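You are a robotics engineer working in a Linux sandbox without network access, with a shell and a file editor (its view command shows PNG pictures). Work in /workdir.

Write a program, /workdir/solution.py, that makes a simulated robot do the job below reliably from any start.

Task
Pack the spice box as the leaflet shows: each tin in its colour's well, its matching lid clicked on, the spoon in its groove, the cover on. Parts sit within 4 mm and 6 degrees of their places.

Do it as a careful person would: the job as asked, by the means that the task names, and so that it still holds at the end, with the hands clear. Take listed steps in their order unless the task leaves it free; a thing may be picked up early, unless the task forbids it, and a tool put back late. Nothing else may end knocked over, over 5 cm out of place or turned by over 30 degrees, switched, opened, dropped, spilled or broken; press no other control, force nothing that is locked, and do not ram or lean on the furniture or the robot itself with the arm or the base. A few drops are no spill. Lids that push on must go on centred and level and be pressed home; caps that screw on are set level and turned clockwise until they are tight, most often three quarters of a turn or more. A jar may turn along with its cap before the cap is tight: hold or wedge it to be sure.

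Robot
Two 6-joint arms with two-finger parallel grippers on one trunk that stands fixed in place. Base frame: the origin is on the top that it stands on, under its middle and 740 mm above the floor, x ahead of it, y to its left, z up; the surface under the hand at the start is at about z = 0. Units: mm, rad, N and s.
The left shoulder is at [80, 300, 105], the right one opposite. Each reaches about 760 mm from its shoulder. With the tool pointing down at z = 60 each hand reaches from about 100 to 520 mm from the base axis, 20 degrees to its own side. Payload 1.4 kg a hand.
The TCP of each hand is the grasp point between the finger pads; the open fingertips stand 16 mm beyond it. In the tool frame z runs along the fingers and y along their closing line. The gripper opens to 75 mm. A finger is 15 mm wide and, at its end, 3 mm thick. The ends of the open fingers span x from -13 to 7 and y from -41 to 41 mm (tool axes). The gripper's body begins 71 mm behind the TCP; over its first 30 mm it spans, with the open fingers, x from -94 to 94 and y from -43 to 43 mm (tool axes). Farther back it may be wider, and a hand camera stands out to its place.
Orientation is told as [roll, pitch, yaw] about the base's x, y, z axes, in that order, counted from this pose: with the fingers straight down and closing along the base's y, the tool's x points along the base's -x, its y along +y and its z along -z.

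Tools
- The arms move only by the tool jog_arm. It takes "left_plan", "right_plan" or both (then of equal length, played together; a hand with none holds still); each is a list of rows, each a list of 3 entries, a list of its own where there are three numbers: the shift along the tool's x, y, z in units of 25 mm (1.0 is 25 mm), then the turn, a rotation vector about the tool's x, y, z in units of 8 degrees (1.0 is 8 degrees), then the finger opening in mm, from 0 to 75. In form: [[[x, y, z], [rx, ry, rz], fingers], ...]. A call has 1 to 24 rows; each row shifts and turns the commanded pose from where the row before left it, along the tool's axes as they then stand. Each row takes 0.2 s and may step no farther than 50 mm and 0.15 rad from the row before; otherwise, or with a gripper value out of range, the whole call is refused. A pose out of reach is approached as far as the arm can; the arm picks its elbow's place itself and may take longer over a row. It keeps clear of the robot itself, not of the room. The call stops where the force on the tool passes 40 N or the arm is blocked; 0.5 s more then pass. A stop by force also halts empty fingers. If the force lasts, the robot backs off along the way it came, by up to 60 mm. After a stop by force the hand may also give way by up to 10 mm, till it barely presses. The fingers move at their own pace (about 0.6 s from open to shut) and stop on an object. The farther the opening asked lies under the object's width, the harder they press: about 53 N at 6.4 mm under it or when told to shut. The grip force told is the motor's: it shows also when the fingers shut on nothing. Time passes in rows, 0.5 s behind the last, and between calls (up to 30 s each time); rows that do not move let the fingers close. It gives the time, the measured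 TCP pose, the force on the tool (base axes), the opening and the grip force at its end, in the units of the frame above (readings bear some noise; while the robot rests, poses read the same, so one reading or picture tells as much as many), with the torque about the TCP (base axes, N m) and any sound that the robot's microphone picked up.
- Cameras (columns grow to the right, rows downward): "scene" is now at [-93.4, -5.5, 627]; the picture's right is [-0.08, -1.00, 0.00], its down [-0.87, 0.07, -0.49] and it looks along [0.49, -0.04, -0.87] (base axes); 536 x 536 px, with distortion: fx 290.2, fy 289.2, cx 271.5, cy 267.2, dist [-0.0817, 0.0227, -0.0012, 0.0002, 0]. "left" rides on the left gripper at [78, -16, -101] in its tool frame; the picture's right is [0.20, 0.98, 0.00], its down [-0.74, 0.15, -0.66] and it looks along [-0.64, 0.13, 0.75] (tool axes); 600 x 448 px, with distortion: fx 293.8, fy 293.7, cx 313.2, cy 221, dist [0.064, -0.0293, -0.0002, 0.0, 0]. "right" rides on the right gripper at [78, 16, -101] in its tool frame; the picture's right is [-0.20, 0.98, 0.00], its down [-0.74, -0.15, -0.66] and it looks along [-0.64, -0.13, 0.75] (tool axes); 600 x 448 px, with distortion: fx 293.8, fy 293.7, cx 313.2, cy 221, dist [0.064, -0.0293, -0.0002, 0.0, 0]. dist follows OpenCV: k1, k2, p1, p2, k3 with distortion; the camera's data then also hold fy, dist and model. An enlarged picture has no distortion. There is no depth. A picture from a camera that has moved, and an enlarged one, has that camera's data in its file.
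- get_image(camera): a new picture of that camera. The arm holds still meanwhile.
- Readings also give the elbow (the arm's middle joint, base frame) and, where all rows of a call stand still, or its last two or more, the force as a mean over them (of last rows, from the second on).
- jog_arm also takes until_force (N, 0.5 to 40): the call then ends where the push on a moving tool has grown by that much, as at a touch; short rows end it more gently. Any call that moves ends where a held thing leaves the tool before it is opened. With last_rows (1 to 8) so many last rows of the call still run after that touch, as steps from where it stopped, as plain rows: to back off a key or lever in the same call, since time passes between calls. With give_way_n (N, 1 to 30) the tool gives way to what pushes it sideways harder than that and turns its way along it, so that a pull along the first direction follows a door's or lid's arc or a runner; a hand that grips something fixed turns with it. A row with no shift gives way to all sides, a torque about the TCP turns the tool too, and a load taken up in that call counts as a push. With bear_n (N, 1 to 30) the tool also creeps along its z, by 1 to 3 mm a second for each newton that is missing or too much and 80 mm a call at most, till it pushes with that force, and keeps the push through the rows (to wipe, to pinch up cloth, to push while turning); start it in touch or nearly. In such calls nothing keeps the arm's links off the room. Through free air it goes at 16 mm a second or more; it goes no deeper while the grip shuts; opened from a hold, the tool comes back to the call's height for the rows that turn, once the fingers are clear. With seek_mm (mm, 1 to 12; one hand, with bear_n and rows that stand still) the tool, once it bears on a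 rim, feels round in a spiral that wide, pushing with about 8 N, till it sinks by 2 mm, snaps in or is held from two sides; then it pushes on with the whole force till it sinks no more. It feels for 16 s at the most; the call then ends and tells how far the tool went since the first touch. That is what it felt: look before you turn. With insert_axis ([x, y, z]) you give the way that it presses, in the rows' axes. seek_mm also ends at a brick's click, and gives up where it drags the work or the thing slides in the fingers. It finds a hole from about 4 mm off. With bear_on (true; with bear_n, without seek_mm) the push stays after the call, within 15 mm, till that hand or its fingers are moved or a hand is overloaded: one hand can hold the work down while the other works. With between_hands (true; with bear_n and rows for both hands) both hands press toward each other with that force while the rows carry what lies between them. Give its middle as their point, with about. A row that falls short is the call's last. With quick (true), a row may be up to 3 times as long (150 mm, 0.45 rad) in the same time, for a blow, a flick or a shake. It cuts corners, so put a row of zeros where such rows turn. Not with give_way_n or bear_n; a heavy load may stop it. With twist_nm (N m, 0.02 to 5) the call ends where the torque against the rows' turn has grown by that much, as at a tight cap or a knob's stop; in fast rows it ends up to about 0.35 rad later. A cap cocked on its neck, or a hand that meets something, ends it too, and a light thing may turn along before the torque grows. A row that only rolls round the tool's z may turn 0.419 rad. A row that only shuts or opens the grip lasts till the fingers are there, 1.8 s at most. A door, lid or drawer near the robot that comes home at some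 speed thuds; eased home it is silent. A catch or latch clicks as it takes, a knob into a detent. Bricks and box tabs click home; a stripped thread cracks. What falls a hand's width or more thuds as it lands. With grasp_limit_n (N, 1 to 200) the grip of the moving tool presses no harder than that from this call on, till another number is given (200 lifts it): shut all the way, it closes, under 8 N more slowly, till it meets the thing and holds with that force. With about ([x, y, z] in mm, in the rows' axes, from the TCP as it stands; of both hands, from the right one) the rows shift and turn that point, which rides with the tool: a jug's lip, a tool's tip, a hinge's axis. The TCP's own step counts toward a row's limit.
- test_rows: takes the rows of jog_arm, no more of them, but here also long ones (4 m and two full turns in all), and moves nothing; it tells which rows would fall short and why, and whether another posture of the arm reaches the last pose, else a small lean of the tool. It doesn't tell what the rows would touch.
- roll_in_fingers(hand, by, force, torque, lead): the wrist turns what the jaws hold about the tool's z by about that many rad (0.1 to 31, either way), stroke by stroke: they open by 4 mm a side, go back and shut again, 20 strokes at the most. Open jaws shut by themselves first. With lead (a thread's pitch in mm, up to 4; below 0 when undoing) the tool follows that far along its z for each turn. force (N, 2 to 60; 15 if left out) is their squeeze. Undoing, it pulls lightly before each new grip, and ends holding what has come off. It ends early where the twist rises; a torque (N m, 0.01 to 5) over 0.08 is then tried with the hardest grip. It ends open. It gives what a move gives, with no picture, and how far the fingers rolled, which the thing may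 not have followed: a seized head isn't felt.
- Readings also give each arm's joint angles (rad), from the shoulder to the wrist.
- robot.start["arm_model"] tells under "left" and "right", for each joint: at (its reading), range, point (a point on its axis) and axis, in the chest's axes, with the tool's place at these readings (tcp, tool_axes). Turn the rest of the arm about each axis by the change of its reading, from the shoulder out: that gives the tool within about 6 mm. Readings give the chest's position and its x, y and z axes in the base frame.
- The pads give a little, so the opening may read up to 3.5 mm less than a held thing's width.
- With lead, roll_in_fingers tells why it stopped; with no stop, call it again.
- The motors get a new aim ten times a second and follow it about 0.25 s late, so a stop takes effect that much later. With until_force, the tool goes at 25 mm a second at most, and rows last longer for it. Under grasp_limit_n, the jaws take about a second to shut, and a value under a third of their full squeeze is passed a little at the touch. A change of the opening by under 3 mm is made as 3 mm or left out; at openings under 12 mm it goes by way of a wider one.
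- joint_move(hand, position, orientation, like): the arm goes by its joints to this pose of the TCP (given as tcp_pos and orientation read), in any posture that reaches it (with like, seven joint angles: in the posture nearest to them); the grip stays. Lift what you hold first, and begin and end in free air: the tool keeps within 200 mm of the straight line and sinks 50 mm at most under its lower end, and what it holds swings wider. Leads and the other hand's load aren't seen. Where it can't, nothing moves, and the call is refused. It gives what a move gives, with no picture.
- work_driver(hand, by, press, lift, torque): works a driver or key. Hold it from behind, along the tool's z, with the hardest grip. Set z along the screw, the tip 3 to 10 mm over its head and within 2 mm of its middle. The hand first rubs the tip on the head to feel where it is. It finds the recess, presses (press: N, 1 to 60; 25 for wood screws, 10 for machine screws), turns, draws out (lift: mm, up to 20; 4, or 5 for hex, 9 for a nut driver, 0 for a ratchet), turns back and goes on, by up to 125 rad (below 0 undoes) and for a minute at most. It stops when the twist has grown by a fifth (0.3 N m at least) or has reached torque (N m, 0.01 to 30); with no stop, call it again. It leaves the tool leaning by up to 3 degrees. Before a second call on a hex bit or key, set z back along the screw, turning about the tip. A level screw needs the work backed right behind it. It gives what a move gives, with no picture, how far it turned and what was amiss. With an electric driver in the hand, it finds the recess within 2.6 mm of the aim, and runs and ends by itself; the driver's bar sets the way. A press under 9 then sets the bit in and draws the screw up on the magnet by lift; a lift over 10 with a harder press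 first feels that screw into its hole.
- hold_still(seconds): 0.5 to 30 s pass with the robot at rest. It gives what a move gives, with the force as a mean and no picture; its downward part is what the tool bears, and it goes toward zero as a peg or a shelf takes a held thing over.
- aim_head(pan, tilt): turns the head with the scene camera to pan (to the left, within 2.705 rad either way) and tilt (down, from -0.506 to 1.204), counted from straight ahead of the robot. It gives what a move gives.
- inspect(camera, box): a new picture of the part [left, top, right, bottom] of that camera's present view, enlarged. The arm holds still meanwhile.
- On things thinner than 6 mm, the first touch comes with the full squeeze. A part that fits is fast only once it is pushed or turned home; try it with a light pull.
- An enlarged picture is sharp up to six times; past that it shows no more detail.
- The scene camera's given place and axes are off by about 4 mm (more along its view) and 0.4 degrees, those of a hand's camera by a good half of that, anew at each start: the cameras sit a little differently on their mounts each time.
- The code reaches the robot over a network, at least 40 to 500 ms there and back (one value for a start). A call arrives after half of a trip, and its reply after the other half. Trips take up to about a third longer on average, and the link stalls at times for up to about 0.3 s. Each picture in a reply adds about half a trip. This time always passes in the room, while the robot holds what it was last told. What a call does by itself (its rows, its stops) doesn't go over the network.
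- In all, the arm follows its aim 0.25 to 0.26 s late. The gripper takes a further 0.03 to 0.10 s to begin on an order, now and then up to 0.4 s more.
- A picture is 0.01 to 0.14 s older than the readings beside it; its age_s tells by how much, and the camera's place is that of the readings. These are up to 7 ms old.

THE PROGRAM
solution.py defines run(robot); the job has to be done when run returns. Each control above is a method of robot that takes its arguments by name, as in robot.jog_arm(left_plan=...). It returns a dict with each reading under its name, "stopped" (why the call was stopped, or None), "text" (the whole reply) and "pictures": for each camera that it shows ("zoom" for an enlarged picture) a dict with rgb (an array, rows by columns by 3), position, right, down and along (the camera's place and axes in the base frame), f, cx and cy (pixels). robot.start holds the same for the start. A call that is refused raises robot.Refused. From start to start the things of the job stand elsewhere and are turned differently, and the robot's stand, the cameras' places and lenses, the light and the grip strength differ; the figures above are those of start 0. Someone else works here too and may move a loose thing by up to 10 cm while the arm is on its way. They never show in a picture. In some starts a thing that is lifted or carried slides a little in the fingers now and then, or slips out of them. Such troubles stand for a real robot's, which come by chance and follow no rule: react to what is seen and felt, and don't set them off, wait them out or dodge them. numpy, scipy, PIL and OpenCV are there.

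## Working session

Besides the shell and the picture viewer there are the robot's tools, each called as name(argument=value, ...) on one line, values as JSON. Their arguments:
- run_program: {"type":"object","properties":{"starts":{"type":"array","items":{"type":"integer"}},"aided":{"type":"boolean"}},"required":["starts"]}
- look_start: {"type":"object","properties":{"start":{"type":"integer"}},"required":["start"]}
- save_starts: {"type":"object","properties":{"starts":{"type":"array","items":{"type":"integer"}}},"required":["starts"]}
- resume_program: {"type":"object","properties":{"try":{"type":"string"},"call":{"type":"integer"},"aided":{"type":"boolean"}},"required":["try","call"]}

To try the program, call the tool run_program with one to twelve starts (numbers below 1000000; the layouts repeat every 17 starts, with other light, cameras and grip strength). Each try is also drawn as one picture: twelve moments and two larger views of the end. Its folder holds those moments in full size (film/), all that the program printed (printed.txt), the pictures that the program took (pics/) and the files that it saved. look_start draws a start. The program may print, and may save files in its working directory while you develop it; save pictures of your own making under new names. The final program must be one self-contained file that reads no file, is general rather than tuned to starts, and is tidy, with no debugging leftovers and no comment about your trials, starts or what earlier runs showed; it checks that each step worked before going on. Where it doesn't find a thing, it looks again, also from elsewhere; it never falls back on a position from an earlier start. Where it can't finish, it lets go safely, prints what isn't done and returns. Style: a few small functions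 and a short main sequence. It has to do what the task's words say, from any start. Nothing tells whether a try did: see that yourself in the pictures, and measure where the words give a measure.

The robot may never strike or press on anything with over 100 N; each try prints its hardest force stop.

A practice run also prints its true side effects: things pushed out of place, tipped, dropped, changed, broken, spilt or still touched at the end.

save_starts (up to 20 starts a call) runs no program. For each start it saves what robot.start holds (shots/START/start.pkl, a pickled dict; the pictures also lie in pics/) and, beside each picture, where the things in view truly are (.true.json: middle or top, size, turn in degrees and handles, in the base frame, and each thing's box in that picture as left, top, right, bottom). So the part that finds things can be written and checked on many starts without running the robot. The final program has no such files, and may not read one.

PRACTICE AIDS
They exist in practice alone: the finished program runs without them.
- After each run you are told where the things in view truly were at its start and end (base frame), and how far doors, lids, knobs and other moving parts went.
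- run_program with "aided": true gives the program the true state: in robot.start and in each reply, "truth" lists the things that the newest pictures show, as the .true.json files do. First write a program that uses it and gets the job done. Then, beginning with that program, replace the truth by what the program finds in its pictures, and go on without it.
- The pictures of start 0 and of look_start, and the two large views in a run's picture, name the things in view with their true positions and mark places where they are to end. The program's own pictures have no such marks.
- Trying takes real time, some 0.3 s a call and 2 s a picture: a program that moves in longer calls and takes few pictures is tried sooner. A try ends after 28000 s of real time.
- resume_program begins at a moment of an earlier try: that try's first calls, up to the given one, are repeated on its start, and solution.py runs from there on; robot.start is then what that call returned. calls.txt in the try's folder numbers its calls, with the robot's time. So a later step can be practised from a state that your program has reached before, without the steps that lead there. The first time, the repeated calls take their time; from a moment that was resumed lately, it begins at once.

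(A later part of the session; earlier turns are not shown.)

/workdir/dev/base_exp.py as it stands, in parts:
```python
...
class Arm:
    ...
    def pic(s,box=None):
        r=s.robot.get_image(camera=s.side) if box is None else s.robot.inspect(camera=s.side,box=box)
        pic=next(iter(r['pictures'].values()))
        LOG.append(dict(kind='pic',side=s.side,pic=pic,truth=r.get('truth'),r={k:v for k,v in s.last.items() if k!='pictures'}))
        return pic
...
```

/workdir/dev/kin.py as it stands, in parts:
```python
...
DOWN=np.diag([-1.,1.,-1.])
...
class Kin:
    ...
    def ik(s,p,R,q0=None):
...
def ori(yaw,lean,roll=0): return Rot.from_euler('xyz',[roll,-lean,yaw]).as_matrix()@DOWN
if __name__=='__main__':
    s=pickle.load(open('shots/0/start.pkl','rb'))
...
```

```bash
cd /workdir; ls runs/003_start14; cut -c1-150 runs/003_start14/printed.txt | head -40; cat > dev/mont.py <<'E'
import cv2,numpy as np
def mont(ims,path,cols=3,scale=1.0,rgb=True):
    ims=[cv2.resize(i,None,fx=scale,fy=scale,interpolation=cv2.INTER_AREA) if scale!=1 else i for i in ims]
    h=max(i.shape[0] for i in ims); w=max(i.shape[1] for i in ims)
    rows=-(-len(ims)//cols); out=np.zeros((rows*h,cols*w,3),np.uint8)
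    for k,i in enumerate(ims):
        if i.ndim==2: i=np.dstack([i]*3)
        out[k//cols*h:k//cols*h+i.shape[0],k%cols*w:k%cols*w+i.shape[1]]=i
    cv2.imwrite(path,out[...,::-1] if rgb else out)
E
python3 -c "
import pickle,sys
sys.path.insert(0,'dev')
from mont import mont
L=[l for l in pickle.load(open('runs/003_start14/log.pkl','rb')) if l['kind']=='pic']
print(len(L))
mont([L[i]['pic']['rgb'] for i in (0,2,3,12,15,16,17,19,26)],'tmp/a.png',3,0.9)
"
```

```text
calls.txt
film
film.png
log.pkl
pics
printed.txt
solution.py
zero left t 0.8 cmd [396.5 295.3 127.2] err [ 0.1 -0.3 -0.1] [0. 0. 0.] F [-0.1, -0.8, 0.6] g 74.9 None []
zero left t 1.6 cmd [396.5 295.3 127.2] err [ 0.1 -0.3 -0.1] [0. 0. 0.] F [0.7, 0.3, 0.1] g 74.9 None []
zero left t 2.5 cmd [396.5 295.3 127.2] err [ 0.1 -0.3 -0.1] [0. 0. 0.] F [-0.9, 0.0, -0.3] g 74.9 None []
 left t 3.9 cmd [330. 200. 150.] err [ 0.  -0.3 -0.6] [-0.4  0.7  0. ] F [1.4, 0.0, 2.2] g 74.9 None []
 left t 5.4 cmd [380. 130. 140.] err [0.3 0.5 1.7] [-0.3 -0.3  0.2] F [-1.9, 0.3, -1.0] g 74.9 None []
 left t 6.8 cmd [330. 150. 110.] err [ 3.4  0.1 -0.9] [-0.3 -0.1  0.3] F [1.3, -0.7, 1.4] g 74.9 None []
 left t 8.4 cmd [400. 110. 100.] err [-1.9  3.4  2.9] [0.2 0.3 0.2] F [0.3, 0.2, -0.2] g 74.9 None []
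 left t 9.6 cmd [380. 130. 130.] err [-0.2 -2.2 -0.6] [ 0.2  0.7 -0.4] F [1.0, -0.2, 0.1] g 74.9 None []
 left t 11.1 cmd [440.  80. 110.] err [-1.5  2.2  2.6] [-0.4 -0.6  0.1] F [-2.7, 1.0, -0.9] g 74.9 None []
 left t 12.9 cmd [380. 130. 130.] err [ 2.1 -4.3 -1.7] [-0.2  0.1 -1. ] F [0.9, -0.5, 0.5] g 74.9 None []
 left t 15.6 cmd [380. 130. 130.] err [ 2.9  0.3 -3.7] [0.2 0.1 0.8] F [0.3, -0.3, -0.3] g 74.9 None []
 left t 17.4 cmd [380. 130. 130.] err [-0.5  1.6 -0.6] [-0.4 -0.  -0.4] F [-0.9, 1.3, -1.0] g 74.9 None []
 left t 19.1 cmd [380. 130. 130.] err [-1.5 -0.7  0.5] [ 0.3 -0.5  0. ] F [0.0, -0.3, -0.5] g 74.9 None []
 left t 20.3 cmd [380. 130. 140.] err [-0.4  1.4 -0.8] [-0.2  0.2 -0.2] F [0.4, -0.6, 0.1] g 74.9 None []
 left t 22.0 cmd [300. 170. 200.] err [ 4.3 -1.8  0.6] [-0.6 -0.4 -0.1] F [2.0, 0.0, 1.4] g 74.9 None []
 left t 24.0 cmd [400. 110.  90.] err [1.4 0.4 5.5] [-0.2 -0.3  0.3] F [-0.7, 1.4, 0.4] g 74.9 None []
 left t 25.4 cmd [380. 130. 140.] err [-2.  -0.4  0.6] [-0.2 -0.3 -0.3] F [-0.6, 0.2, -1.3] g 74.9 None []
small left t 26.5 cmd [381. 130. 140.] err [-2.2 -0.4  0.8] [-0.2 -0.3 -0.2] F [-1.4, 0.0, -0.1] g 74.9 None []
small left t 27.3 cmd [382. 130. 140.] err [-1.5 -0.6  0.7] [-0.2 -0.3 -0.1] F [-0.8, 0.6, -0.5] g 74.9 None []
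small left t 28.2 cmd [383. 130. 140.] err [-1.  -0.4  1. ] [-0.2 -0.3 -0.1] F [-1.6, 0.4, -0.3] g 74.9 None []
small left t 29.1 cmd [384. 130. 140.] err [-0.4 -0.9  0.9] [-0.2 -0.4 -0. ] F [0.8, -0.1, -0.9] g 74.9 None []
small left t 30.0 cmd [385. 130. 140.] err [-0.7 -0.4  0.8] [-0.2 -0.4 -0. ] F [-1.3, 0.4, -0.7] g 74.9 None []
small left t 30.8 cmd [384. 130. 140.] err [ 0.2 -0.5  0.9] [-0.2 -0.4 -0. ] F [-0.3, -0.4, -0.8] g 74.9 None []
small left t 31.6 cmd [383. 130. 140.] err [ 1.2 -0.5  0.9] [-0.2 -0.4 -0. ] F [-0.4, -0.4, -0.1] g 74.9 None []
small left t 32.5 cmd [382. 130. 140.] err [ 2.  -0.7  1. ] [-0.2 -0.4 -0.1] F [0.2, -0.1, 0.1] g 74.9 None []
small left t 33.3 cmd [381. 130. 140.] err [ 2.3 -0.7  0.5] [-0.1 -0.3 -0.1] F [0.9, -0.1, 0.7] g 74.9 None []
small left t 34.2 cmd [380. 130. 140.] err [ 3.  -0.3  0.1] [-0.1 -0.2 -0.1] F [0.3, 0.1, 0.5] g 74.9 None []
small left t 35.0 cmd [380. 131. 140.] err [ 2.2 -1.  -1. ] [ 0.   0.1 -0.2] F [1.1, -0.4, 0.6] g 74.9 None []
small left t 35.9 cmd [380. 132. 140.] err [ 1.5 -1.1 -1.8] [ 0.1  0.3 -0. ] F [1.3, -1.5, 1.0] g 74.9 None []
small left t 36.7 cmd [380. 133. 140.] err [ 1.2 -1.1 -2.9] [ 0.2  0.4 -0. ] F [1.4, 0.2, 0.6] g 74.9 None []
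small left t 37.5 cmd [380. 134. 140.] err [ 1.2 -2.1 -2.8] [ 0.2  0.4 -0. ] F [1.1, -0.4, 1.1] g 74.9 None []
small left t 38.4 cmd [380. 135. 140.] err [ 0.6 -1.5 -2.8] [ 0.3  0.5 -0. ] F [1.5, -0.7, 0.8] g 74.9 None []
small left t 39.2 cmd [380. 134. 140.] err [ 0.6 -0.6 -2.8] [ 0.3  0.5 -0. ] F [0.7, -1.0, 0.2] g 74.9 None []
small left t 40.0 cmd [380. 133. 140.] err [ 0.5  0.2 -2.8] [ 0.3  0.5 -0. ] F [0.7, -0.9, 0.0] g 74.9 None []
small left t 40.9 cmd [380. 132. 140.] err [ 0.1  0.6 -2.8] [ 0.3  0.5 -0.2] F [0.6, -0.6, -0.4] g 74.9 None []
small left t 41.7 cmd [380. 131. 140.] err [-0.3  0.9 -3. ] [ 0.3  0.5 -0.3] F [1.2, 0.2, 1.0] g 74.9 None []
small left t 42.6 cmd [380. 130. 140.] err [-0.4  1.6 -3.1] [ 0.3  0.5 -0.3] F [-1.0, 0.5, -0.8] g 74.9 None []
small left t 43.4 cmd [380. 130. 141.] err [-0.4  1.7 -4. ] [ 0.3  0.5 -0.3] F [0.0, 0.1, -0.6] g 74.9 None []
small left t 44.3 cmd [380. 130. 142.] err [-0.7  1.8 -4.9] [ 0.3  0.6 -0.3] F [0.2, -0.4, -1.0] g 74.9 None []
small left t 45.1 cmd [380. 130. 143.] err [-0.2  1.4 -3.9] [ 0.2  0.4 -0.3] F [0.3, 0.0, -0.7] g 74.9 None []
27
```

View /workdir/tmp/a.png

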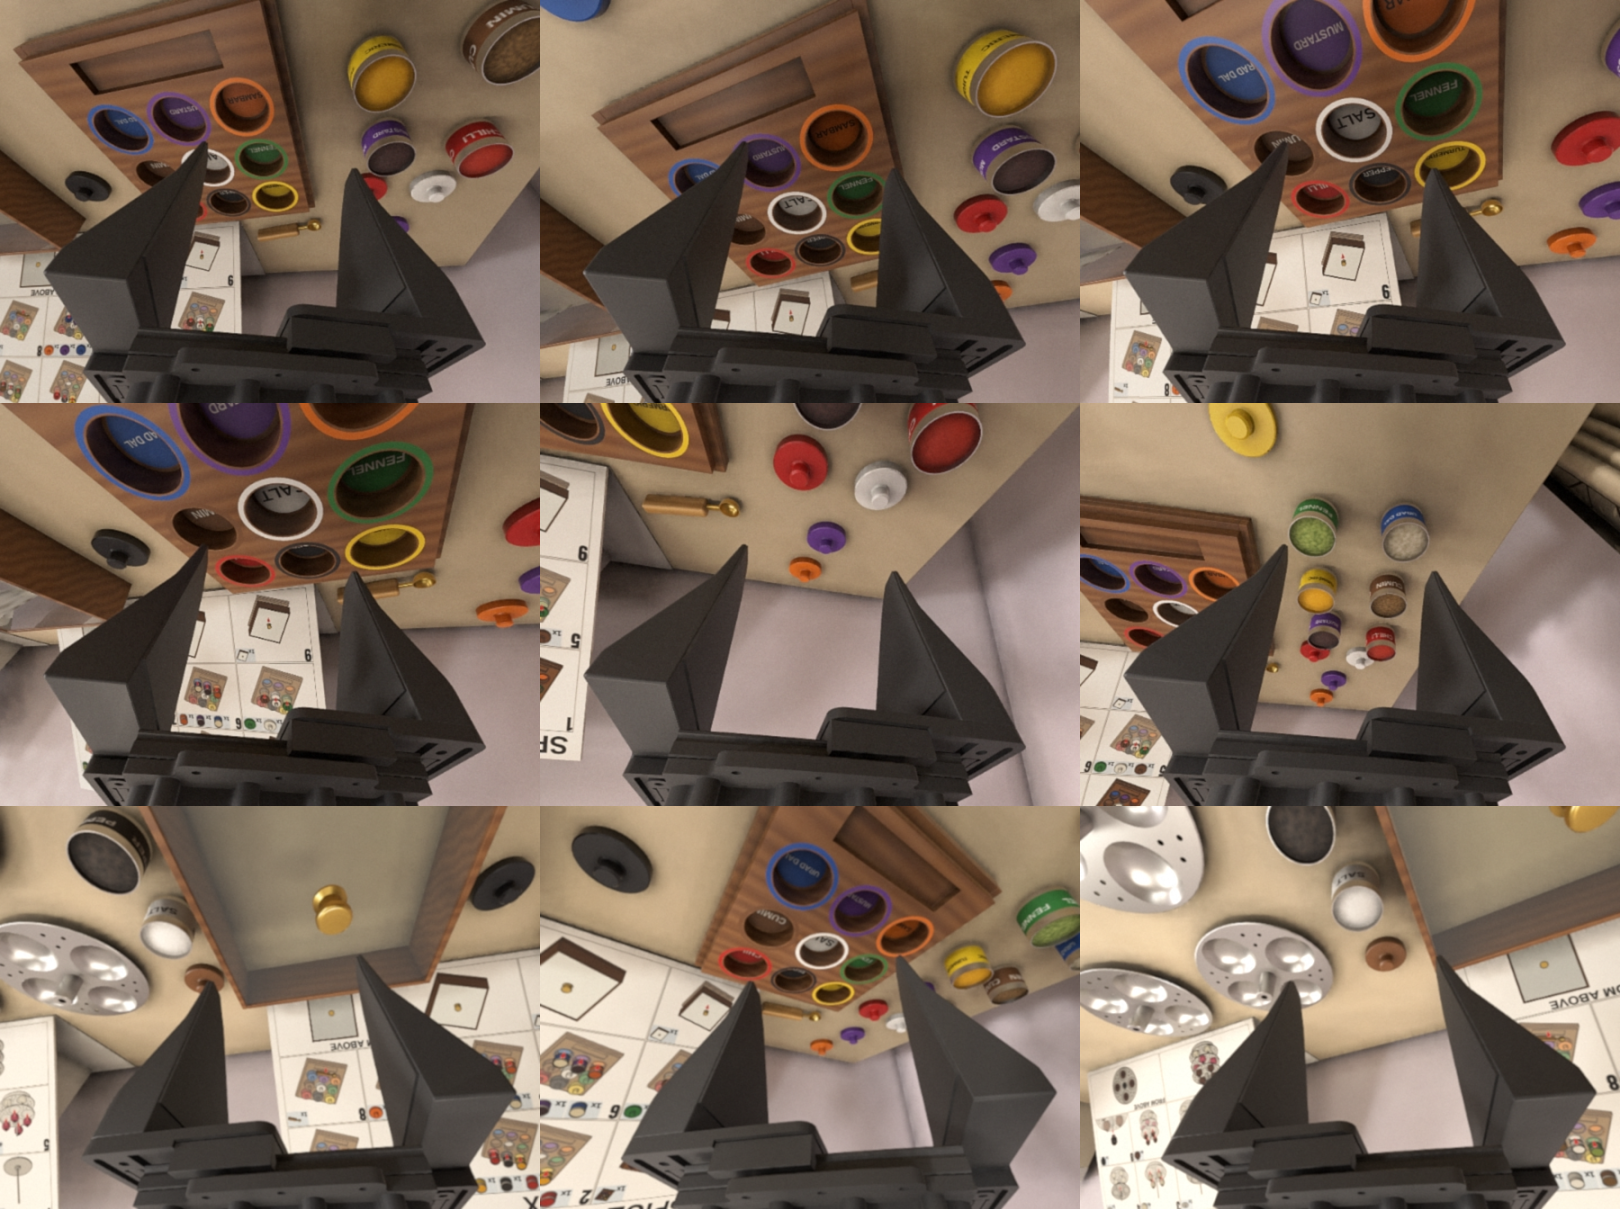

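```bash
cd /workdir; cat > dev/cam.py <<'E'
import numpy as np, cv2, json, pickle
from scipy.spatial.transform import Rotation as Rot
class Cam:
    def __init__(s,pic):
        s.rgb=pic['rgb']; s.p=np.array(pic['position'],float)
        s.R=Rot.from_matrix(np.array([pic['right'],pic['down'],pic['along']]).T).as_matrix()
        s.f=np.array([pic['f'],pic.get('fy',pic['f'])]); s.c=np.array([pic['cx'],pic['cy']]); s.d=np.array(pic.get('dist',np.zeros(5)),float)
    def proj(s,X):
        Y=(np.asarray(X,float)-s.p)@s.R; z=np.maximum(Y[...,2],1e-3); x=Y[...,0]/z; y=Y[...,1]/z
        r2=np.minimum(x*x+y*y,2.5); k1,k2,p1,p2,k3=s.d; g=1+r2*(k1+r2*(k2+r2*k3))
        return np.stack([x*g+2*p1*x*y+p2*(r2+2*x*x),y*g+p1*(r2+2*y*y)+2*p2*x*y],-1)*s.f+s.c
    def ray(s,uv):
        K=np.array([[s.f[0],0,s.c[0]],[0,s.f[1],s.c[1]],[0,0,1]])
        n=cv2.undistortPoints(np.array(uv,float).reshape(-1,1,2),K,s.d).reshape(-1,2)
        return np.c_[n,np.ones(len(n))]@s.R.T
    def on(s,uv,z):
        d=s.ray(uv); return s.p+d*((z-s.p[2])/d[:,2])[:,None]
def load(path):
    d=json.load(open(path+'.json')); d['rgb']=cv2.imread(path+'.png')[...,::-1].copy(); return d
def rect(c,centre,yaw,z,half,res):
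    n=int(2*half/res); g=(np.arange(n)-(n-1)/2)*res
    A,B=np.meshgrid(-g,-g,indexing='ij')
    X=np.stack([centre[0]+A*np.cos(yaw)-B*np.sin(yaw),centre[1]+A*np.sin(yaw)+B*np.cos(yaw),np.full_like(A,z)],-1)
    uv=c.proj(X).astype(np.float32)
    return cv2.remap(c.rgb,uv[...,0],uv[...,1],cv2.INTER_CUBIC)
E
python3 -c "
import sys; sys.path.insert(0,'dev')
from cam import *
c=Cam(load('runs/002_start14/pics/004_zoom'))
im=rect(c,(404,101),np.radians(3),28,140,0.25)
for k in range(0,1121,80):
    cv2.line(im,(k,0),(k,14),(0,255,255),1); cv2.line(im,(0,k),(14,k),(0,255,255),1)
cv2.imwrite('tmp/a.png',im[...,::-1])
"
```

```text
(no output)
```

View /workdir/tmp/a.png

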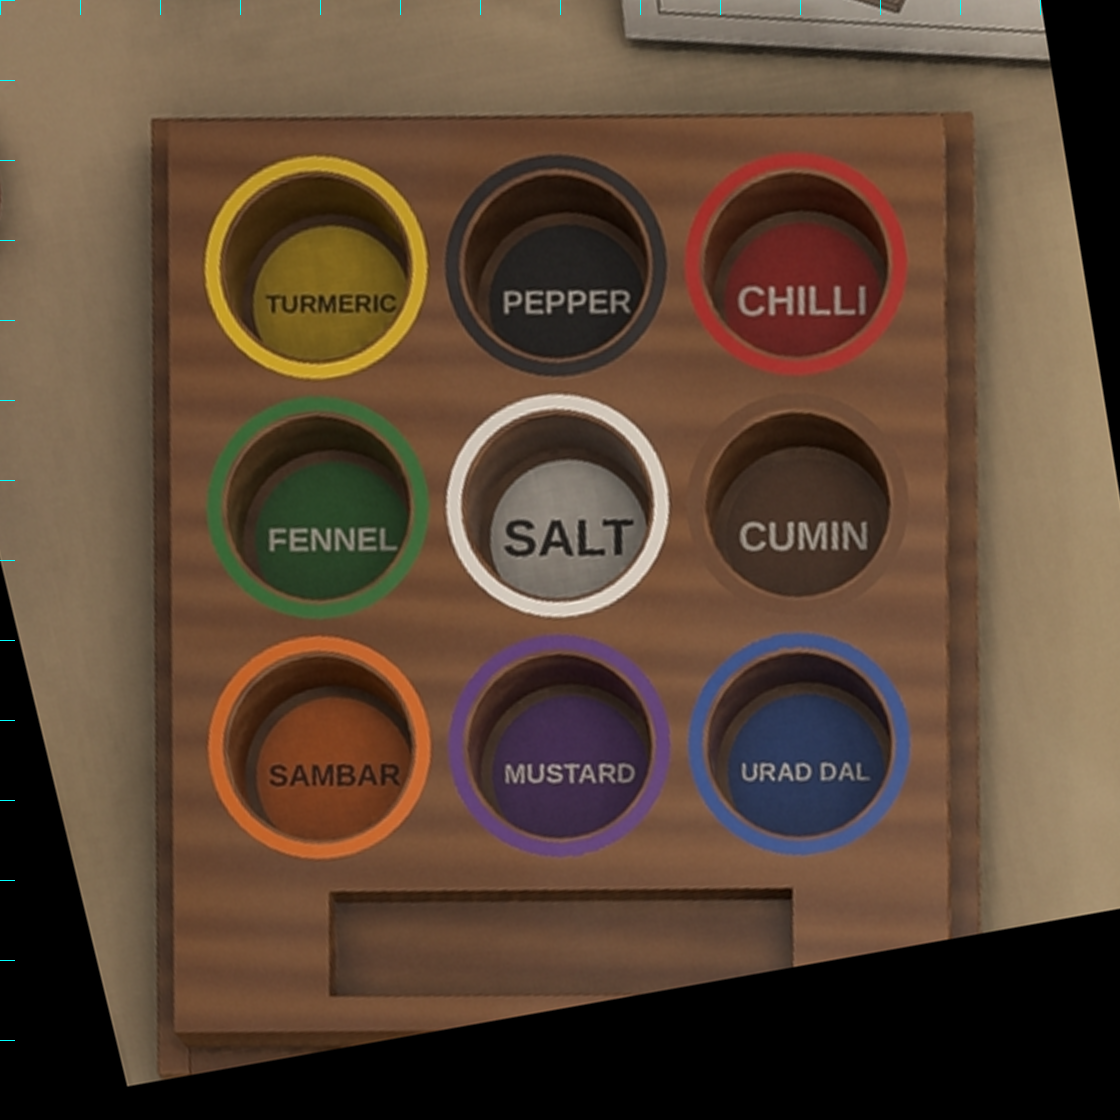

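```bash
cd /workdir; cat > tmp/j.py <<'E'
import sys; sys.path.insert(0,'dev')
from kin import *
np.set_printoptions(suppress=True,linewidth=200,precision=1)
st=int(sys.argv[1])
s=pickle.load(open(f'shots/{st}/start.pkl','rb'))
K={a:Kin(s['arm_model'][a],np.array(s['chest position'])) for a in('left','right')}
prev={}
for l in pickle.load(open(f'runs/003_start{st}/log.pkl','rb')):
    if l['kind']!='move': continue
    a=l['side'];k=K[a];r=l['r']
    qc,e=k.ik(l['p'],l['R'])
    pm=np.array(r[a+'_tcp_pos']);Rm=Rot.from_euler('xyz',r[a+'_orientation']).as_matrix()@DOWN
    qm,e2=k.ik(pm,Rm); qr=np.array(r[a+'_joint angles'])[J]
    d=qc-prev.get(a,qc); prev[a]=qc
    f=lambda v:' '.join(f'{x:6.1f}' for x in v)
    print(a[0],'dcmd',f(d*1000),'| err',f((qm-qc)*1000),'| rd',f"{np.abs(qr-qm).max()*1000:.1f}")
E
python3 tmp/j.py 14
```

```text
l dcmd    0.0    0.0    0.0    0.0    0.0    0.0 | err    0.8    0.4   -0.2   -0.2   -0.0    0.8 | rd 2.1
l dcmd    0.0    0.0    0.0    0.0    0.0    0.0 | err    0.8    0.4   -0.2   -0.2   -0.0    0.8 | rd 2.1
l dcmd    0.0    0.0    0.0    0.0    0.0    0.0 | err    0.8    0.4   -0.2   -0.2   -0.0    0.8 | rd 2.1
l dcmd  345.8 -362.9  349.5 -168.1    7.2  -10.9 | err   -4.6    8.1   -6.2    6.6  -10.5   -2.9 | rd 1.9
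l dcmd  133.6  292.7 -318.9   26.2   -0.0   -0.1 | err   -3.0   -6.7    2.4   -3.1   -2.9    0.3 | rd 1.9
l dcmd   18.8  -52.6  205.9   21.2   -0.1    0.0 | err   -7.5    7.8   -7.5   -4.3   -4.0   -1.4 | rd 2.6
l dcmd    2.4  156.4 -194.7 -136.3    0.1   -0.1 | err   -5.2   -7.1   -1.0   14.6   -0.3   -1.6 | rd 1.4
l dcmd  -21.2 -278.9  267.2 -162.8    0.1    0.0 | err    4.6   14.6  -17.1   14.5   -2.7   -1.9 | rd 1.8
l dcmd   36.4  411.5 -507.2  182.9   -0.1   -0.1 | err   -3.4  -25.1   30.5  -17.5   -2.2   -0.6 | rd 1.1
l dcmd  -55.7 -242.2  275.5   75.4   84.0  497.9 | err    6.3   15.1  -13.9   -2.6   -5.8   -9.9 | rd 3.1
l dcmd   38.6    0.1   -0.1   -0.0 -168.0 -995.7 | err   -4.1   12.1   -1.7   -8.0    3.2    9.5 | rd 1.7
l dcmd   72.1   15.4   -6.9   -9.9  308.4  590.1 | err   -5.2  -11.2   17.1  -12.3   -7.8  -11.2 | rd 0.9
l dcmd -182.7   -0.2    0.3   -0.3 -448.8 -184.5 | err    6.7  -11.1   12.3   -8.7    8.9    6.3 | rd 1.0
l dcmd   91.4   -9.5  -40.2   29.8  224.4   92.3 | err   -4.9   -3.1    7.5   -2.8   -6.3   -7.4 | rd 1.6
l dcmd    8.2 -392.5  221.5   83.7    0.1    0.1 | err   -5.3    8.6   -9.9   -8.8   -7.3   -4.7 | rd 2.4
l dcmd   13.0  251.7  192.2 -618.4    0.0   -0.1 | err   -2.5   -3.8  -15.9   14.1    0.9    1.9 | rd 2.1
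l dcmd  -21.3  140.8 -413.7  534.7   -0.1    0.0 | err    3.7  -13.1   15.5   -8.9   -0.4   -2.0 | rd 1.6
l dcmd   -1.2    3.8   -5.2    1.4   -0.2   -1.2 | err    3.8  -13.7   15.6   -8.4    0.0    0.2 | rd 1.7
l dcmd   -1.2    3.8   -5.2    1.4   -0.2   -1.2 | err    3.3  -10.8   12.1   -7.7    0.3    1.6 | rd 1.7
l dcmd   -1.2    3.8   -5.3    1.5   -0.2   -1.2 | err    2.2   -9.2    8.7   -6.0    0.1    0.5 | rd 1.3
l dcmd   -1.2    3.8   -5.3    1.5   -0.2   -1.2 | err    2.6   -7.0    6.1   -6.6    0.3    1.9 | rd 1.4
l dcmd   -1.2    3.8   -5.3    1.5   -0.2   -1.2 | err    1.8   -9.3    9.6   -7.8    0.2    1.1 | rd 2.5
l dcmd    1.2   -3.8    5.3   -1.5    0.2    1.2 | err    0.9   -5.6    4.1   -6.0    0.0    0.3 | rd 2.3
l dcmd    1.2   -3.8    5.3   -1.5    0.2    1.2 | err   -0.3   -1.7   -1.2   -4.5   -0.2   -0.9 | rd 2.3
l dcmd    1.2   -3.8    5.3   -1.5    0.2    1.2 | err   -0.8    1.7   -6.4   -2.8   -0.5   -2.4 | rd 2.3
l dcmd    1.2   -3.8    5.2   -1.4    0.2    1.2 | err   -1.2    4.7   -8.5   -1.7   -0.5   -2.8 | rd 2.3
l dcmd    1.2   -3.8    5.2   -1.4    0.2    1.2 | err   -3.0    8.4  -12.0    0.1   -0.8   -4.5 | rd 2.3
l dcmd   -2.3   -2.0    2.7   -0.7   -0.4   -2.3 | err   -0.3   11.3  -11.6    1.8   -0.5   -2.9 | rd 1.3
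l dcmd   -2.4   -2.0    2.7   -0.7   -0.4   -2.3 | err    0.8   12.6  -10.1    3.0    0.0    0.1 | rd 1.7
l dcmd   -2.4   -2.0    2.7   -0.7   -0.4   -2.3 | err    1.2   14.0   -7.6    2.1    0.1    0.5 | rd 1.7
l dcmd   -2.4   -2.0    2.7   -0.7   -0.4   -2.3 | err    3.5   16.0  -10.8    3.3    0.5    2.8 | rd 1.2
l dcmd   -2.4   -1.9    2.7   -0.7   -0.4   -2.3 | err    2.9   14.6   -8.8    4.7    0.5    2.2 | rd 0.9
l dcmd    2.4    1.9   -2.7    0.7    0.4    2.3 | err    0.7   12.9   -6.4    4.0    0.1    0.1 | rd 0.6
l dcmd    2.4    2.0   -2.7    0.7    0.4    2.3 | err   -1.0   10.9   -3.7    3.3   -0.2   -1.7 | rd 1.6
l dcmd    2.4    2.0   -2.7    0.7    0.4    2.3 | err   -1.4    8.6   -0.6    2.5   -0.6   -4.0 | rd 1.6
l dcmd    2.4    2.0   -2.7    0.7    0.4    2.3 | err   -1.5    6.4    3.3    0.8   -1.0   -6.1 | rd 2.1
l dcmd    2.3    2.0   -2.7    0.7    0.4    2.3 | err   -3.0    4.6    6.2   -0.2   -1.3   -7.6 | rd 2.3
l dcmd   -0.0    0.6   -4.8    4.2   -0.0   -0.0 | err   -3.3    3.9   10.7   -4.1   -1.3   -7.8 | rd 2.1
l dcmd   -0.0    0.6   -4.8    4.2   -0.0   -0.0 | err   -3.1    4.1   14.1   -5.7   -1.3   -7.7 | rd 2.6
l dcmd   -0.0    0.6   -4.8    4.2   -0.0   -0.0 | err   -2.8    3.1   11.4   -6.0   -1.2   -7.4 | rd 2.2
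l dcmd   -0.0    0.6   -4.9    4.2   -0.0   -0.0 | err   -2.9    2.1   16.4   -8.0   -1.2   -7.5 | rd 2.3
l dcmd   -0.0    0.6   -4.9    4.2   -0.0   -0.0 | err   -3.4    2.8    9.4   -4.7   -1.2   -6.9 | rd 1.3
l dcmd    0.0   -0.6    4.9   -4.2    0.0    0.0 | err   -3.4    3.5    4.5   -0.4   -1.2   -6.9 | rd 1.3
l dcmd    0.0   -0.6    4.9   -4.2    0.0    0.0 | err   -2.9    4.5   -0.9    4.0   -1.1   -6.5 | rd 1.5
l dcmd    0.0   -0.6    4.8   -4.2    0.0    0.0 | err   -3.5    5.1   -5.7    8.2   -1.2   -7.0 | rd 1.5
l dcmd    0.0   -0.6    4.8   -4.2    0.0    0.0 | err   -2.9    5.4   -9.8    9.9   -1.1   -6.5 | rd 1.3
l dcmd    0.0   -0.6    4.8   -4.2    0.0    0.0 | err   -3.7    4.0  -11.1    8.6   -1.3   -7.2 | rd 2.1
l dcmd -488.3 -549.7  523.4  -61.0    0.0    0.1 | err    9.0    4.7   -7.0   -2.9    8.3    4.8 | rd 1.6
l dcmd   -0.1  409.2 -388.5 -195.2    0.0   -0.2 | err    5.9   -7.9    4.8   13.4    5.2    7.2 | rd 2.2
l dcmd    0.3 -624.7  538.8  435.0   -0.1    0.3 | err   -3.3   14.3  -14.7   -6.3    1.7   -3.3 | rd 1.2
r dcmd    0.0    0.0    0.0    0.0    0.0    0.0 | err   -4.1   14.8  -11.1    7.1   -3.4    6.1 | rd 1.2
r dcmd  575.4   60.1  -69.5    9.4    0.1    0.2 | err   -2.3   -8.3   16.1  -11.0   -2.6    8.9 | rd 1.3
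r dcmd  244.4  354.0 -433.7   -7.6    0.0    0.1 | err   -5.0  -16.3   23.8  -14.4    1.1    5.5 | rd 2.9
r dcmd  -11.0   41.8   98.6 -315.0    0.0   -0.0 | err    0.0  -13.2   -5.4   13.2   -1.0    1.7 | rd 1.7
r dcmd   56.4   74.1  -92.5  280.2   -0.0    0.0 | err   -3.9  -19.5   19.5  -15.2   -0.9    0.4 | rd 1.4
r dcmd  -61.0  -40.5  150.5 -459.1    0.0   -0.0 | err    7.0   22.1  -15.2   15.9    1.6   -0.6 | rd 1.4
r dcmd   15.6  -75.4 -156.7  493.9   -0.0    0.0 | err   -3.7   17.1    6.3   -4.3   -0.6   -1.7 | rd 6.4
r dcmd -261.7 -814.7  870.4  206.1   -0.0   -0.0 | err    8.0    4.7   -7.5   -8.0    0.5    5.2 | rd 2.2
r dcmd -831.9 -108.1   70.1   38.0   -0.0   -0.5 | err   12.1   -2.7    0.2    0.8    4.9    9.9 | rd 1.5
r dcmd  -19.8  622.2 -571.7 -225.0   -0.0    0.2 | err    3.8  -18.4   21.9    2.3    4.4    1.7 | rd 1.5
```

```bash
cd /workdir; cat > dev/an1.py <<'E'
import sys; sys.path.insert(0,'/workdir/dev')
from cam import *; from mont import mont
import copy
DOWN=np.diag([-1.,1.,-1.])
WELLS={'yellow':(77,60),'black':(77,0),'red':(77,-60),'green':(17,60),'white':(17,0),'brown':(17,-60),'orange':(-43,60),'purple':(-43,0),'blue':(-43,-60)}
RING={'yellow':(203,163,42),'black':(55,52,52),'red':(172,52,48),'green':(62,110,58),'white':(215,203,190),'orange':(203,102,42),'purple':(102,68,122),'blue':(66,88,145)}
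WOOD=(118,76,50)
lg=lambda c:np.log(np.asarray(c,np.float32)+12)
def samp(im,uv):
    sh=uv.shape[:-1]; u=uv.reshape(-1,2).astype(np.float32); n=len(u); pad=(-n)%1000
    u=np.vstack([u,np.zeros((pad,2),np.float32)]).reshape(-1,1000,2)
    o=cv2.remap(im,u,None,cv2.INTER_LINEAR,borderMode=cv2.BORDER_CONSTANT)
    return o.reshape(-1,*im.shape[2:])[:n].reshape(*sh,*im.shape[2:])
def circ(c,r,z,n):
    a=np.arange(n)*2*np.pi/n
    return np.c_[c[0]+r*np.cos(a),c[1]+r*np.sin(a),np.full(n,z)],np.c_[np.cos(a),np.sin(a),np.zeros(n)]
def free_mask(side):
    m=np.ones((448,600),np.uint8)
    if side=='left': P=[[(228,150),(238,165),(195,362),(318,362),(325,335),(372,335),(372,260),(385,183),(398,183),(450,265),(495,305),(545,380),(545,448),(85,448),(85,380),(42,300),(75,262),(160,232)]]
    else: P=[[(398,158),(440,200),(490,250),(550,275),(580,320),(535,410),(535,448),(100,448),(85,380),(130,305),(180,265),(226,192),(243,192),(256,260),(258,345),(305,345),(316,378),(430,378),(392,175)]]
    cv2.fillPoly(m,[np.array(p) for p in P],0)
    return cv2.erode(m,np.ones((9,9),np.uint8),borderValue=0).astype(np.float32)
def fit_box(c,side,Rb,tb,dbg=False):
    """returns camera pose in the box frame"""
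    c=copy.copy(c); c.p=Rb.T@(c.p-tb); c.R=Rb.T@c.R
    mask=free_mask(side); L=lg(cv2.GaussianBlur(c.rgb,(0,0),1.0))
    X=[];N=[];D=[]
    for k,col in RING.items():
        x,n=circ(WELLS[k],27.8,28,48); d=lg(col)-lg(WOOD); X.append(x);N.append(n);D.append(np.tile(d/np.linalg.norm(d),(len(x),1)))
    X,N,D=map(np.vstack,(X,N,D))
    best=(-1e9,)
    for roll in np.radians([-6,-3,0,3,6]):
      for dz in (-12,0,12):
        c2=copy.copy(c); c2.R=c.R@Rot.from_rotvec([0,0,roll]).as_matrix(); c2.p=c.p+[0,0,dz]
        g=np.radians(np.arange(-8,8.1,0.5)); rv=np.array([[a,b,0] for a in g for b in g]); Rs=Rot.from_rotvec(rv).as_matrix()
        def pr(P):
            Y=(P-c2.p)@c2.R; Y=np.einsum('nj,kji->kni',Y,Rs); return c2.proj(Y@c2.R.T+c2.p)
        ui=pr((X-1.8*N)[::3]); uo=pr((X+2*N)[::3])
        sc=(np.clip(((samp(L,ui)-samp(L,uo))*D[::3]).sum(-1),-.4,.4)*samp(mask,ui)*samp(mask,uo)).sum(1)
        i=sc.argmax()
        if sc[i]>best[0]: best=(sc[i],c2.R@Rs[i],c2.p)
    c.R,c.p=best[1:]
    F=cv2.GaussianBlur(c.rgb.astype(np.float32),(0,0),0.7); T=np.cross([0,0,1],N)
    for reach in (7,5,3,3,2,2):
        uv=c.proj(X); t=c.proj(X+.1*T)-uv; n=np.c_[-t[:,1],t[:,0]]; n/=np.linalg.norm(n,axis=1)[:,None]
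        n*=np.sign(((c.proj(X+.1*N)-uv)*n).sum(1))[:,None]
        s=np.arange(-reach-1,reach+1.01,0.5); U=uv[:,None]+s[None,:,None]*n[:,None]
        pf=samp(F,U); ok=samp(mask,U).min(1)>.99
        dc=np.exp(lg(WOOD))*0+np.vstack([np.tile(np.subtract(col,WOOD)/np.linalg.norm(np.subtract(col,WOOD)),(48,1)) for col in RING.values()])
        gq=((pf[:,:-2]-pf[:,2:])*dc[:,None]).sum(-1); i=gq[:,1:-1].argmax(1)+1; r_=np.arange(len(i))
        a,b,e=gq[r_,i-1],gq[r_,i],gq[r_,i+1]; ok&=(b>=a)&(b>=e)&(b>5)
        off=s[i+1]+0.5*0.5*(a-e)/np.minimum(a-2*b+e,-1e-6); tgt=uv+off[:,None]*n
        for it in range(4):
            def res(d):
                c3=copy.copy(c); c3.R=Rot.from_rotvec(d[3:]).as_matrix()@c.R; c3.p=c.p+d[:3]
                return ((c3.proj(X)-tgt)*n).sum(1)[ok]
            r0=res(np.zeros(6)); st=np.array([.01]*3+[1e-4]*3); Jm=np.array([(res(np.eye(6)[k]*st[k])-r0)/st[k] for k in range(6)]).T
            w=1/(1+(r0/(reach/5))**2)**2; d=-np.linalg.solve(Jm.T@(Jm*w[:,None])+1e-6*np.eye(6),Jm.T@(w*r0))
            c.R=Rot.from_rotvec(d[3:]).as_matrix()@c.R; c.p=c.p+d[:3]
    im=c.rgb.copy()
    for u,o in zip(c.proj(X),ok): cv2.circle(im,tuple(np.clip(u,-999,999).round().astype(int)),1,(0,255,0) if o else (255,0,0),-1)
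    return c,(np.abs(r0)<.7).sum(),np.median(np.abs(r0)),im
if __name__=='__main__':
    run,st=sys.argv[1],int(sys.argv[2])
    box=json.load(open(f'/workdir/shots/{st%17}/pics/000_scene.true.json'))['things'][0]
    Rb=Rot.from_euler('z',box['yaw']+90,degrees=True).as_matrix(); tb=np.array([*box['centre'][:2],0])
    ims=[];out=[]
    f=lambda v:' '.join(f'{x:6.1f}' for x in v)
    for l in pickle.load(open(f'/workdir/runs/{run}_start{st}/log.pkl','rb')):
        if l['kind']!='pic': continue
        a=l['side']; c=Cam(l['pic']); r=l['r']
        pm=np.array(r[a+'_tcp_pos']);Rm=Rot.from_euler('xyz',r[a+'_orientation']).as_matrix()@DOWN
        try: c2,n,med,im=fit_box(c,a,Rb,tb)
        except Exception as e: continue
        if n<90: continue
        Rc=Rb@c2.R; pc=Rb@c2.p+tb; dR=Rc@c.R.T; pt=pc+dR@(pm-c.p); ims.append(im)
        print(a[0],f(pm),'|',f(np.degrees(r[a+'_orientation'])),'| n',n,f'{med:.2f}','| dtcp',f(pt-pm),'| rot(tool)',f(np.degrees(Rm.T@Rot.from_matrix(dR).as_rotvec())))
        out.append(dict(side=a,q=r[a+'_joint angles'],pm=pm,Rm=Rm,pt=pt,Rt=dR@Rm,n=n))
    pickle.dump(out,open(f'/workdir/tmp/true_{run}_{st}.pkl','wb'))
    mont(ims[::2][:9],'/workdir/tmp/a.png',3,0.8)
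E
for s in 14 0 8; do python3 dev/an1.py 003 $s; echo; done
```

```text
l  330.0  199.7  149.4 |   -0.6   -9.5  -20.2 | n 286 0.13 | dtcp    1.6    2.5    1.3 | rot(tool)   -0.6    0.8    1.1
l  380.3  130.5  141.7 |   -0.2  -10.4  -27.8 | n 346 0.11 | dtcp    1.7    2.8    1.1 | rot(tool)   -0.7    0.8    1.1
l  333.4  150.1  109.1 |   -0.2   -0.2  -28.7 | n 294 0.10 | dtcp    3.9    2.8    1.6 | rot(tool)   -0.9    0.6    1.0
l  398.1  113.4  102.9 |    0.0   -9.6  -29.0 | n 332 0.12 | dtcp    1.9    3.3    0.6 | rot(tool)   -0.7    0.9    1.1
l  379.8  127.8  129.4 |   -0.1  -19.3  -28.4 | n 336 0.12 | dtcp    0.6    1.6    0.1 | rot(tool)   -0.7    0.9    1.5
l  438.5   82.2  112.6 |   -0.1  -15.7  -29.9 | n 218 0.14 | dtcp    1.6    3.2    0.1 | rot(tool)   -0.8    0.8    1.2
l  382.1  125.7  128.3 |   -0.2   -9.9    1.1 | n 311 0.10 | dtcp    0.4    1.7    0.2 | rot(tool)   -0.9    0.3    1.5
l  382.9  130.3  126.3 |    0.0   -9.8  -57.2 | n 337 0.13 | dtcp    3.0    2.4    0.7 | rot(tool)   -0.4    1.2    1.0
l  379.5  131.6  129.4 |   11.6  -10.2  -28.3 | n 333 0.13 | dtcp    1.7    2.6    1.7 | rot(tool)   -0.8    0.7    1.4
l  378.5  129.3  130.5 |  -11.5  -10.3  -28.0 | n 335 0.12 | dtcp    1.3    1.7    0.1 | rot(tool)   -0.8    1.0    1.2
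l  379.6  131.4  139.2 |   -0.3   -9.9  -28.1 | n 347 0.11 | dtcp    1.9    2.9    0.8 | rot(tool)   -0.8    0.9    1.1
l  304.3  168.2  200.6 |   -0.3  -15.6  -28.4 | n 354 0.18 | dtcp    1.8    2.2    0.9 | rot(tool)   -0.9    0.9    1.2
l  401.4  110.4   95.5 |    0.0  -25.3  -28.9 | n 308 0.13 | dtcp    1.3    3.9    0.0 | rot(tool)   -0.6    0.8    1.2
l  378.0  129.6  140.6 |    0.0  -10.4  -28.3 | n 353 0.12 | dtcp    1.2    1.4    0.9 | rot(tool)   -0.8    0.8    1.4
l  302.4  299.0  160.9 |    0.4  -15.3   -0.2 | n 295 0.16 | dtcp    0.8    1.0    2.2 | rot(tool)   -0.4    0.6    1.3
l  205.1  300.9  161.4 |    0.1   -5.4    0.0 | n 146 0.21 | dtcp    3.2    2.2    2.1 | rot(tool)   -0.2    0.8    1.3
r  329.1 -100.6  158.5 |    0.3  -15.2   35.9 | n 196 0.33 | dtcp   -1.1   -4.7   -0.3 | rot(tool)    0.5    1.7    0.9
r  340.6   37.4  150.6 |    0.1  -20.4   49.9 | n 334 0.22 | dtcp    0.2   -6.9   -2.2 | rot(tool)    0.8    1.6    0.8
r  378.4   78.5  127.0 |    0.1  -30.3   49.8 | n 332 0.16 | dtcp   -1.7   -6.3   -4.2 | rot(tool)    0.8    1.7    0.4
r  331.0   58.7  103.4 |    0.1  -15.9   52.9 | n 275 0.21 | dtcp    0.9   -7.4   -1.9 | rot(tool)    0.7    1.6    0.8
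r  397.2  101.9   92.6 |   -0.1  -33.7   50.1 | n 320 0.17 | dtcp   -1.3   -6.3   -5.8 | rot(tool)    0.7    1.7    0.4
r  341.6   39.4  141.2 |    0.0  -18.9   50.4 | n 328 0.23 | dtcp    0.3   -6.7   -3.1 | rot(tool)    0.8    1.6    0.8

l  331.9  199.8  147.4 |   -0.4   -9.3  -20.0 | n 295 0.11 | dtcp   -3.6    1.6    2.8 | rot(tool)   -1.9    0.5   -1.6
l  378.7  129.9  142.5 |   -0.4  -10.3  -27.7 | n 326 0.11 | dtcp   -2.9    2.5    2.1 | rot(tool)   -2.1    0.6   -1.5
l  333.1  147.8  110.0 |   -0.2    0.0  -28.8 | n 296 0.12 | dtcp   -1.6    2.2    2.6 | rot(tool)   -2.1    0.5   -1.6
l  396.9  111.2  102.3 |   -0.3   -9.5  -28.8 | n 299 0.09 | dtcp   -3.1    3.5    2.0 | rot(tool)   -2.1    0.8   -1.5
l  379.3  126.7  129.5 |   -0.3  -19.5  -28.1 | n 310 0.12 | dtcp   -4.9    1.3    0.8 | rot(tool)   -2.0    0.7   -1.1
l  439.8   81.8  111.4 |   -0.2  -15.9  -29.5 | n 196 0.11 | dtcp   -2.8    3.3    0.8 | rot(tool)   -2.2    0.6   -1.4
l  382.1  126.1  126.6 |   -0.3   -9.7    1.1 | n 312 0.09 | dtcp   -3.1   -0.9    1.6 | rot(tool)   -2.0   -0.3   -1.1
l  382.8  130.6  127.0 |    0.2   -9.7  -57.2 | n 337 0.12 | dtcp   -2.1    4.7    2.1 | rot(tool)   -1.7    1.6   -1.6
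l  378.7  131.3  130.6 |   11.6   -9.9  -28.1 | n 320 0.09 | dtcp   -2.9    2.0    2.5 | rot(tool)   -2.1    0.4   -1.3
l  378.4  129.9  129.8 |  -11.4   -9.8  -27.8 | n 341 0.10 | dtcp   -3.5    1.9    1.8 | rot(tool)   -2.2    0.7   -1.4
l  379.8  130.9  136.6 |   -0.5   -9.6  -28.1 | n 329 0.12 | dtcp   -2.9    2.5    2.0 | rot(tool)   -2.1    0.6   -1.5
l  304.3  169.1  199.6 |   -0.3  -15.1  -28.3 | n 357 0.18 | dtcp   -3.2    1.0    1.8 | rot(tool)   -2.2    0.7   -1.4
l  399.1  111.5   95.5 |   -0.2  -25.8  -28.8 | n 283 0.12 | dtcp   -4.0    3.8    0.4 | rot(tool)   -2.0    0.7   -1.2
l  377.7  130.5  142.7 |   -0.1  -10.4  -28.1 | n 329 0.10 | dtcp   -3.9    1.2    2.2 | rot(tool)   -2.1    0.5   -1.2
l  302.1  298.9  160.1 |    0.4  -15.1    0.2 | n 295 0.13 | dtcp   -4.9   -1.2    3.1 | rot(tool)   -1.5    0.4   -1.3
l  203.7  299.8  160.9 |    0.4   -5.8   -0.3 | n 169 0.17 | dtcp   -2.7   -0.2    3.7 | rot(tool)   -1.4    0.5   -1.4
r  331.2 -103.3  159.9 |    0.1  -15.1   35.7 | n 208 0.19 | dtcp    1.9  -13.9   -0.7 | rot(tool)    0.2    4.4    0.1
r  339.7   37.8  154.5 |    0.1  -20.4   50.0 | n 330 0.17 | dtcp    5.0  -18.7   -3.1 | rot(tool)    0.2    4.5   -0.1
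r  378.3   78.9  128.3 |   -0.2  -30.5   49.9 | n 350 0.11 | dtcp    3.2  -17.6   -7.3 | rot(tool)    0.0    4.5   -0.4
r  330.6   59.0  102.7 |    0.0  -15.8   52.9 | n 281 0.14 | dtcp    6.0  -19.4   -2.0 | rot(tool)    0.2    4.4   -0.1
r  398.8   99.1   92.8 |   -0.3  -33.5   50.0 | n 336 0.14 | dtcp    2.8  -17.6  -10.0 | rot(tool)   -0.1    4.6   -0.4
r  342.8   40.5  139.8 |    0.2  -19.1   50.3 | n 319 0.14 | dtcp    4.8  -18.8   -3.7 | rot(tool)    0.2    4.6   -0.1

l  329.6  202.9  149.5 |   -0.4   -9.3  -19.9 | n 274 0.09 | dtcp    2.1    4.4   -5.6 | rot(tool)   -1.7    4.5   -0.2
l  381.0  131.2  139.9 |   -0.3  -10.7  -27.4 | n 339 0.09 | dtcp    3.4    7.3   -6.8 | rot(tool)   -1.8    4.5   -0.3
l  334.2  149.0  106.6 |   -0.4   -0.1  -28.8 | n 297 0.09 | dtcp    4.8    7.3   -4.3 | rot(tool)   -1.8    4.3   -0.4
l  396.5  111.9  100.1 |   -0.2   -9.4  -29.2 | n 321 0.10 | dtcp    3.1    7.9   -6.9 | rot(tool)   -1.8    4.6   -0.2
l  379.3  128.2  127.8 |   -0.1  -19.2  -28.3 | n 330 0.10 | dtcp    3.1    5.7   -9.2 | rot(tool)   -1.7    4.6    0.2
l  439.7   81.7  115.1 |   -0.1  -16.0  -29.9 | n 203 0.11 | dtcp    3.8    8.3   -9.2 | rot(tool)   -1.8    4.6   -0.2
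l  381.2  127.6  128.3 |   -0.3   -9.8    1.4 | n 294 0.08 | dtcp    3.3    7.2   -7.6 | rot(tool)   -3.5    3.1    0.4
l  382.5  131.1  128.1 |    0.1   -9.8  -57.3 | n 313 0.09 | dtcp    2.3    7.3   -6.8 | rot(tool)    0.4    4.9   -0.7
l  378.7  130.6  130.7 |   11.5  -10.1  -28.4 | n 327 0.09 | dtcp    4.8    8.9   -5.9 | rot(tool)   -2.0    4.2    0.8
l  379.0  129.8  131.4 |  -11.4  -10.5  -28.1 | n 333 0.11 | dtcp    1.8    4.2   -6.8 | rot(tool)   -1.6    4.6   -1.0
l  378.7  130.4  137.8 |   -0.5   -9.7  -28.1 | n 340 0.11 | dtcp    2.9    7.1   -6.9 | rot(tool)   -1.7    4.6   -0.2
l  304.0  167.2  201.6 |   -0.3  -15.2  -28.5 | n 362 0.13 | dtcp    3.7    6.2   -7.9 | rot(tool)   -1.8    4.6   -0.2
l  400.7  112.8   97.3 |    0.0  -25.4  -28.9 | n 291 0.12 | dtcp    4.1    7.9  -10.6 | rot(tool)   -1.8    4.6   -0.1
l  377.5  128.8  140.3 |   -0.2  -10.5  -28.6 | n 346 0.09 | dtcp    2.3    5.2   -6.7 | rot(tool)   -1.7    4.5    0.1
l  303.1  299.6  159.1 |    0.3  -14.5   -0.4 | n 283 0.12 | dtcp    1.1   -0.9   -6.5 | rot(tool)   -1.5    4.3    0.0
l  203.1  299.7  160.4 |    0.2   -5.7   -0.3 | n 137 0.12 | dtcp    2.5    1.3   -4.8 | rot(tool)   -1.4    4.2   -0.3
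r  330.0 -103.6  159.3 |    0.2  -15.1   35.9 | n 209 0.21 | dtcp    1.4   -7.7   -5.1 | rot(tool)    0.9    3.2    1.0
r  341.2   39.5  153.4 |    0.4  -20.7   49.9 | n 338 0.15 | dtcp    3.8  -10.9   -8.8 | rot(tool)    1.2    3.3    0.8
r  377.9   80.3  126.3 |    0.4  -30.7   49.6 | n 344 0.12 | dtcp    2.6  -10.2  -12.1 | rot(tool)    1.1    3.4    0.4
r  330.6   59.9  104.5 |    0.2  -16.1   53.1 | n 285 0.14 | dtcp    4.9  -12.7   -8.3 | rot(tool)    1.2    3.4    0.9
r  398.2   99.4   94.7 |   -0.1  -33.8   49.7 | n 326 0.11 | dtcp    2.7  -10.9  -14.3 | rot(tool)    1.0    3.5    0.3
r  340.8   37.0  141.4 |    0.1  -19.0   50.4 | n 321 0.14 | dtcp    3.7  -11.5   -9.3 | rot(tool)    1.2    3.5    0.8
numpy/_core/fromnumeric.py:3860: RuntimeWarning: Mean of empty slice.
  return _methods._mean(a, axis=axis, dtype=dtype,
numpy/_core/_methods.py:144: RuntimeWarning: invalid value encountered in scalar divide
  ret = ret.dtype.type(ret / rcount)
numpy/_core/fromnumeric.py:3860: RuntimeWarning: Mean of empty slice.
  return _methods._mean(a, axis=axis, dtype=dtype,
numpy/_core/_methods.py:144: RuntimeWarning: invalid value encountered in scalar divide
  ret = ret.dtype.type(ret / rcount)
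numpy/_core/fromnumeric.py:3860: RuntimeWarning: Mean of empty slice.
  return _methods._mean(a, axis=axis, dtype=dtype,
numpy/_core/_methods.py:144: RuntimeWarning: invalid value encountered in scalar divide
  ret = ret.dtype.type(ret / rcount)
```

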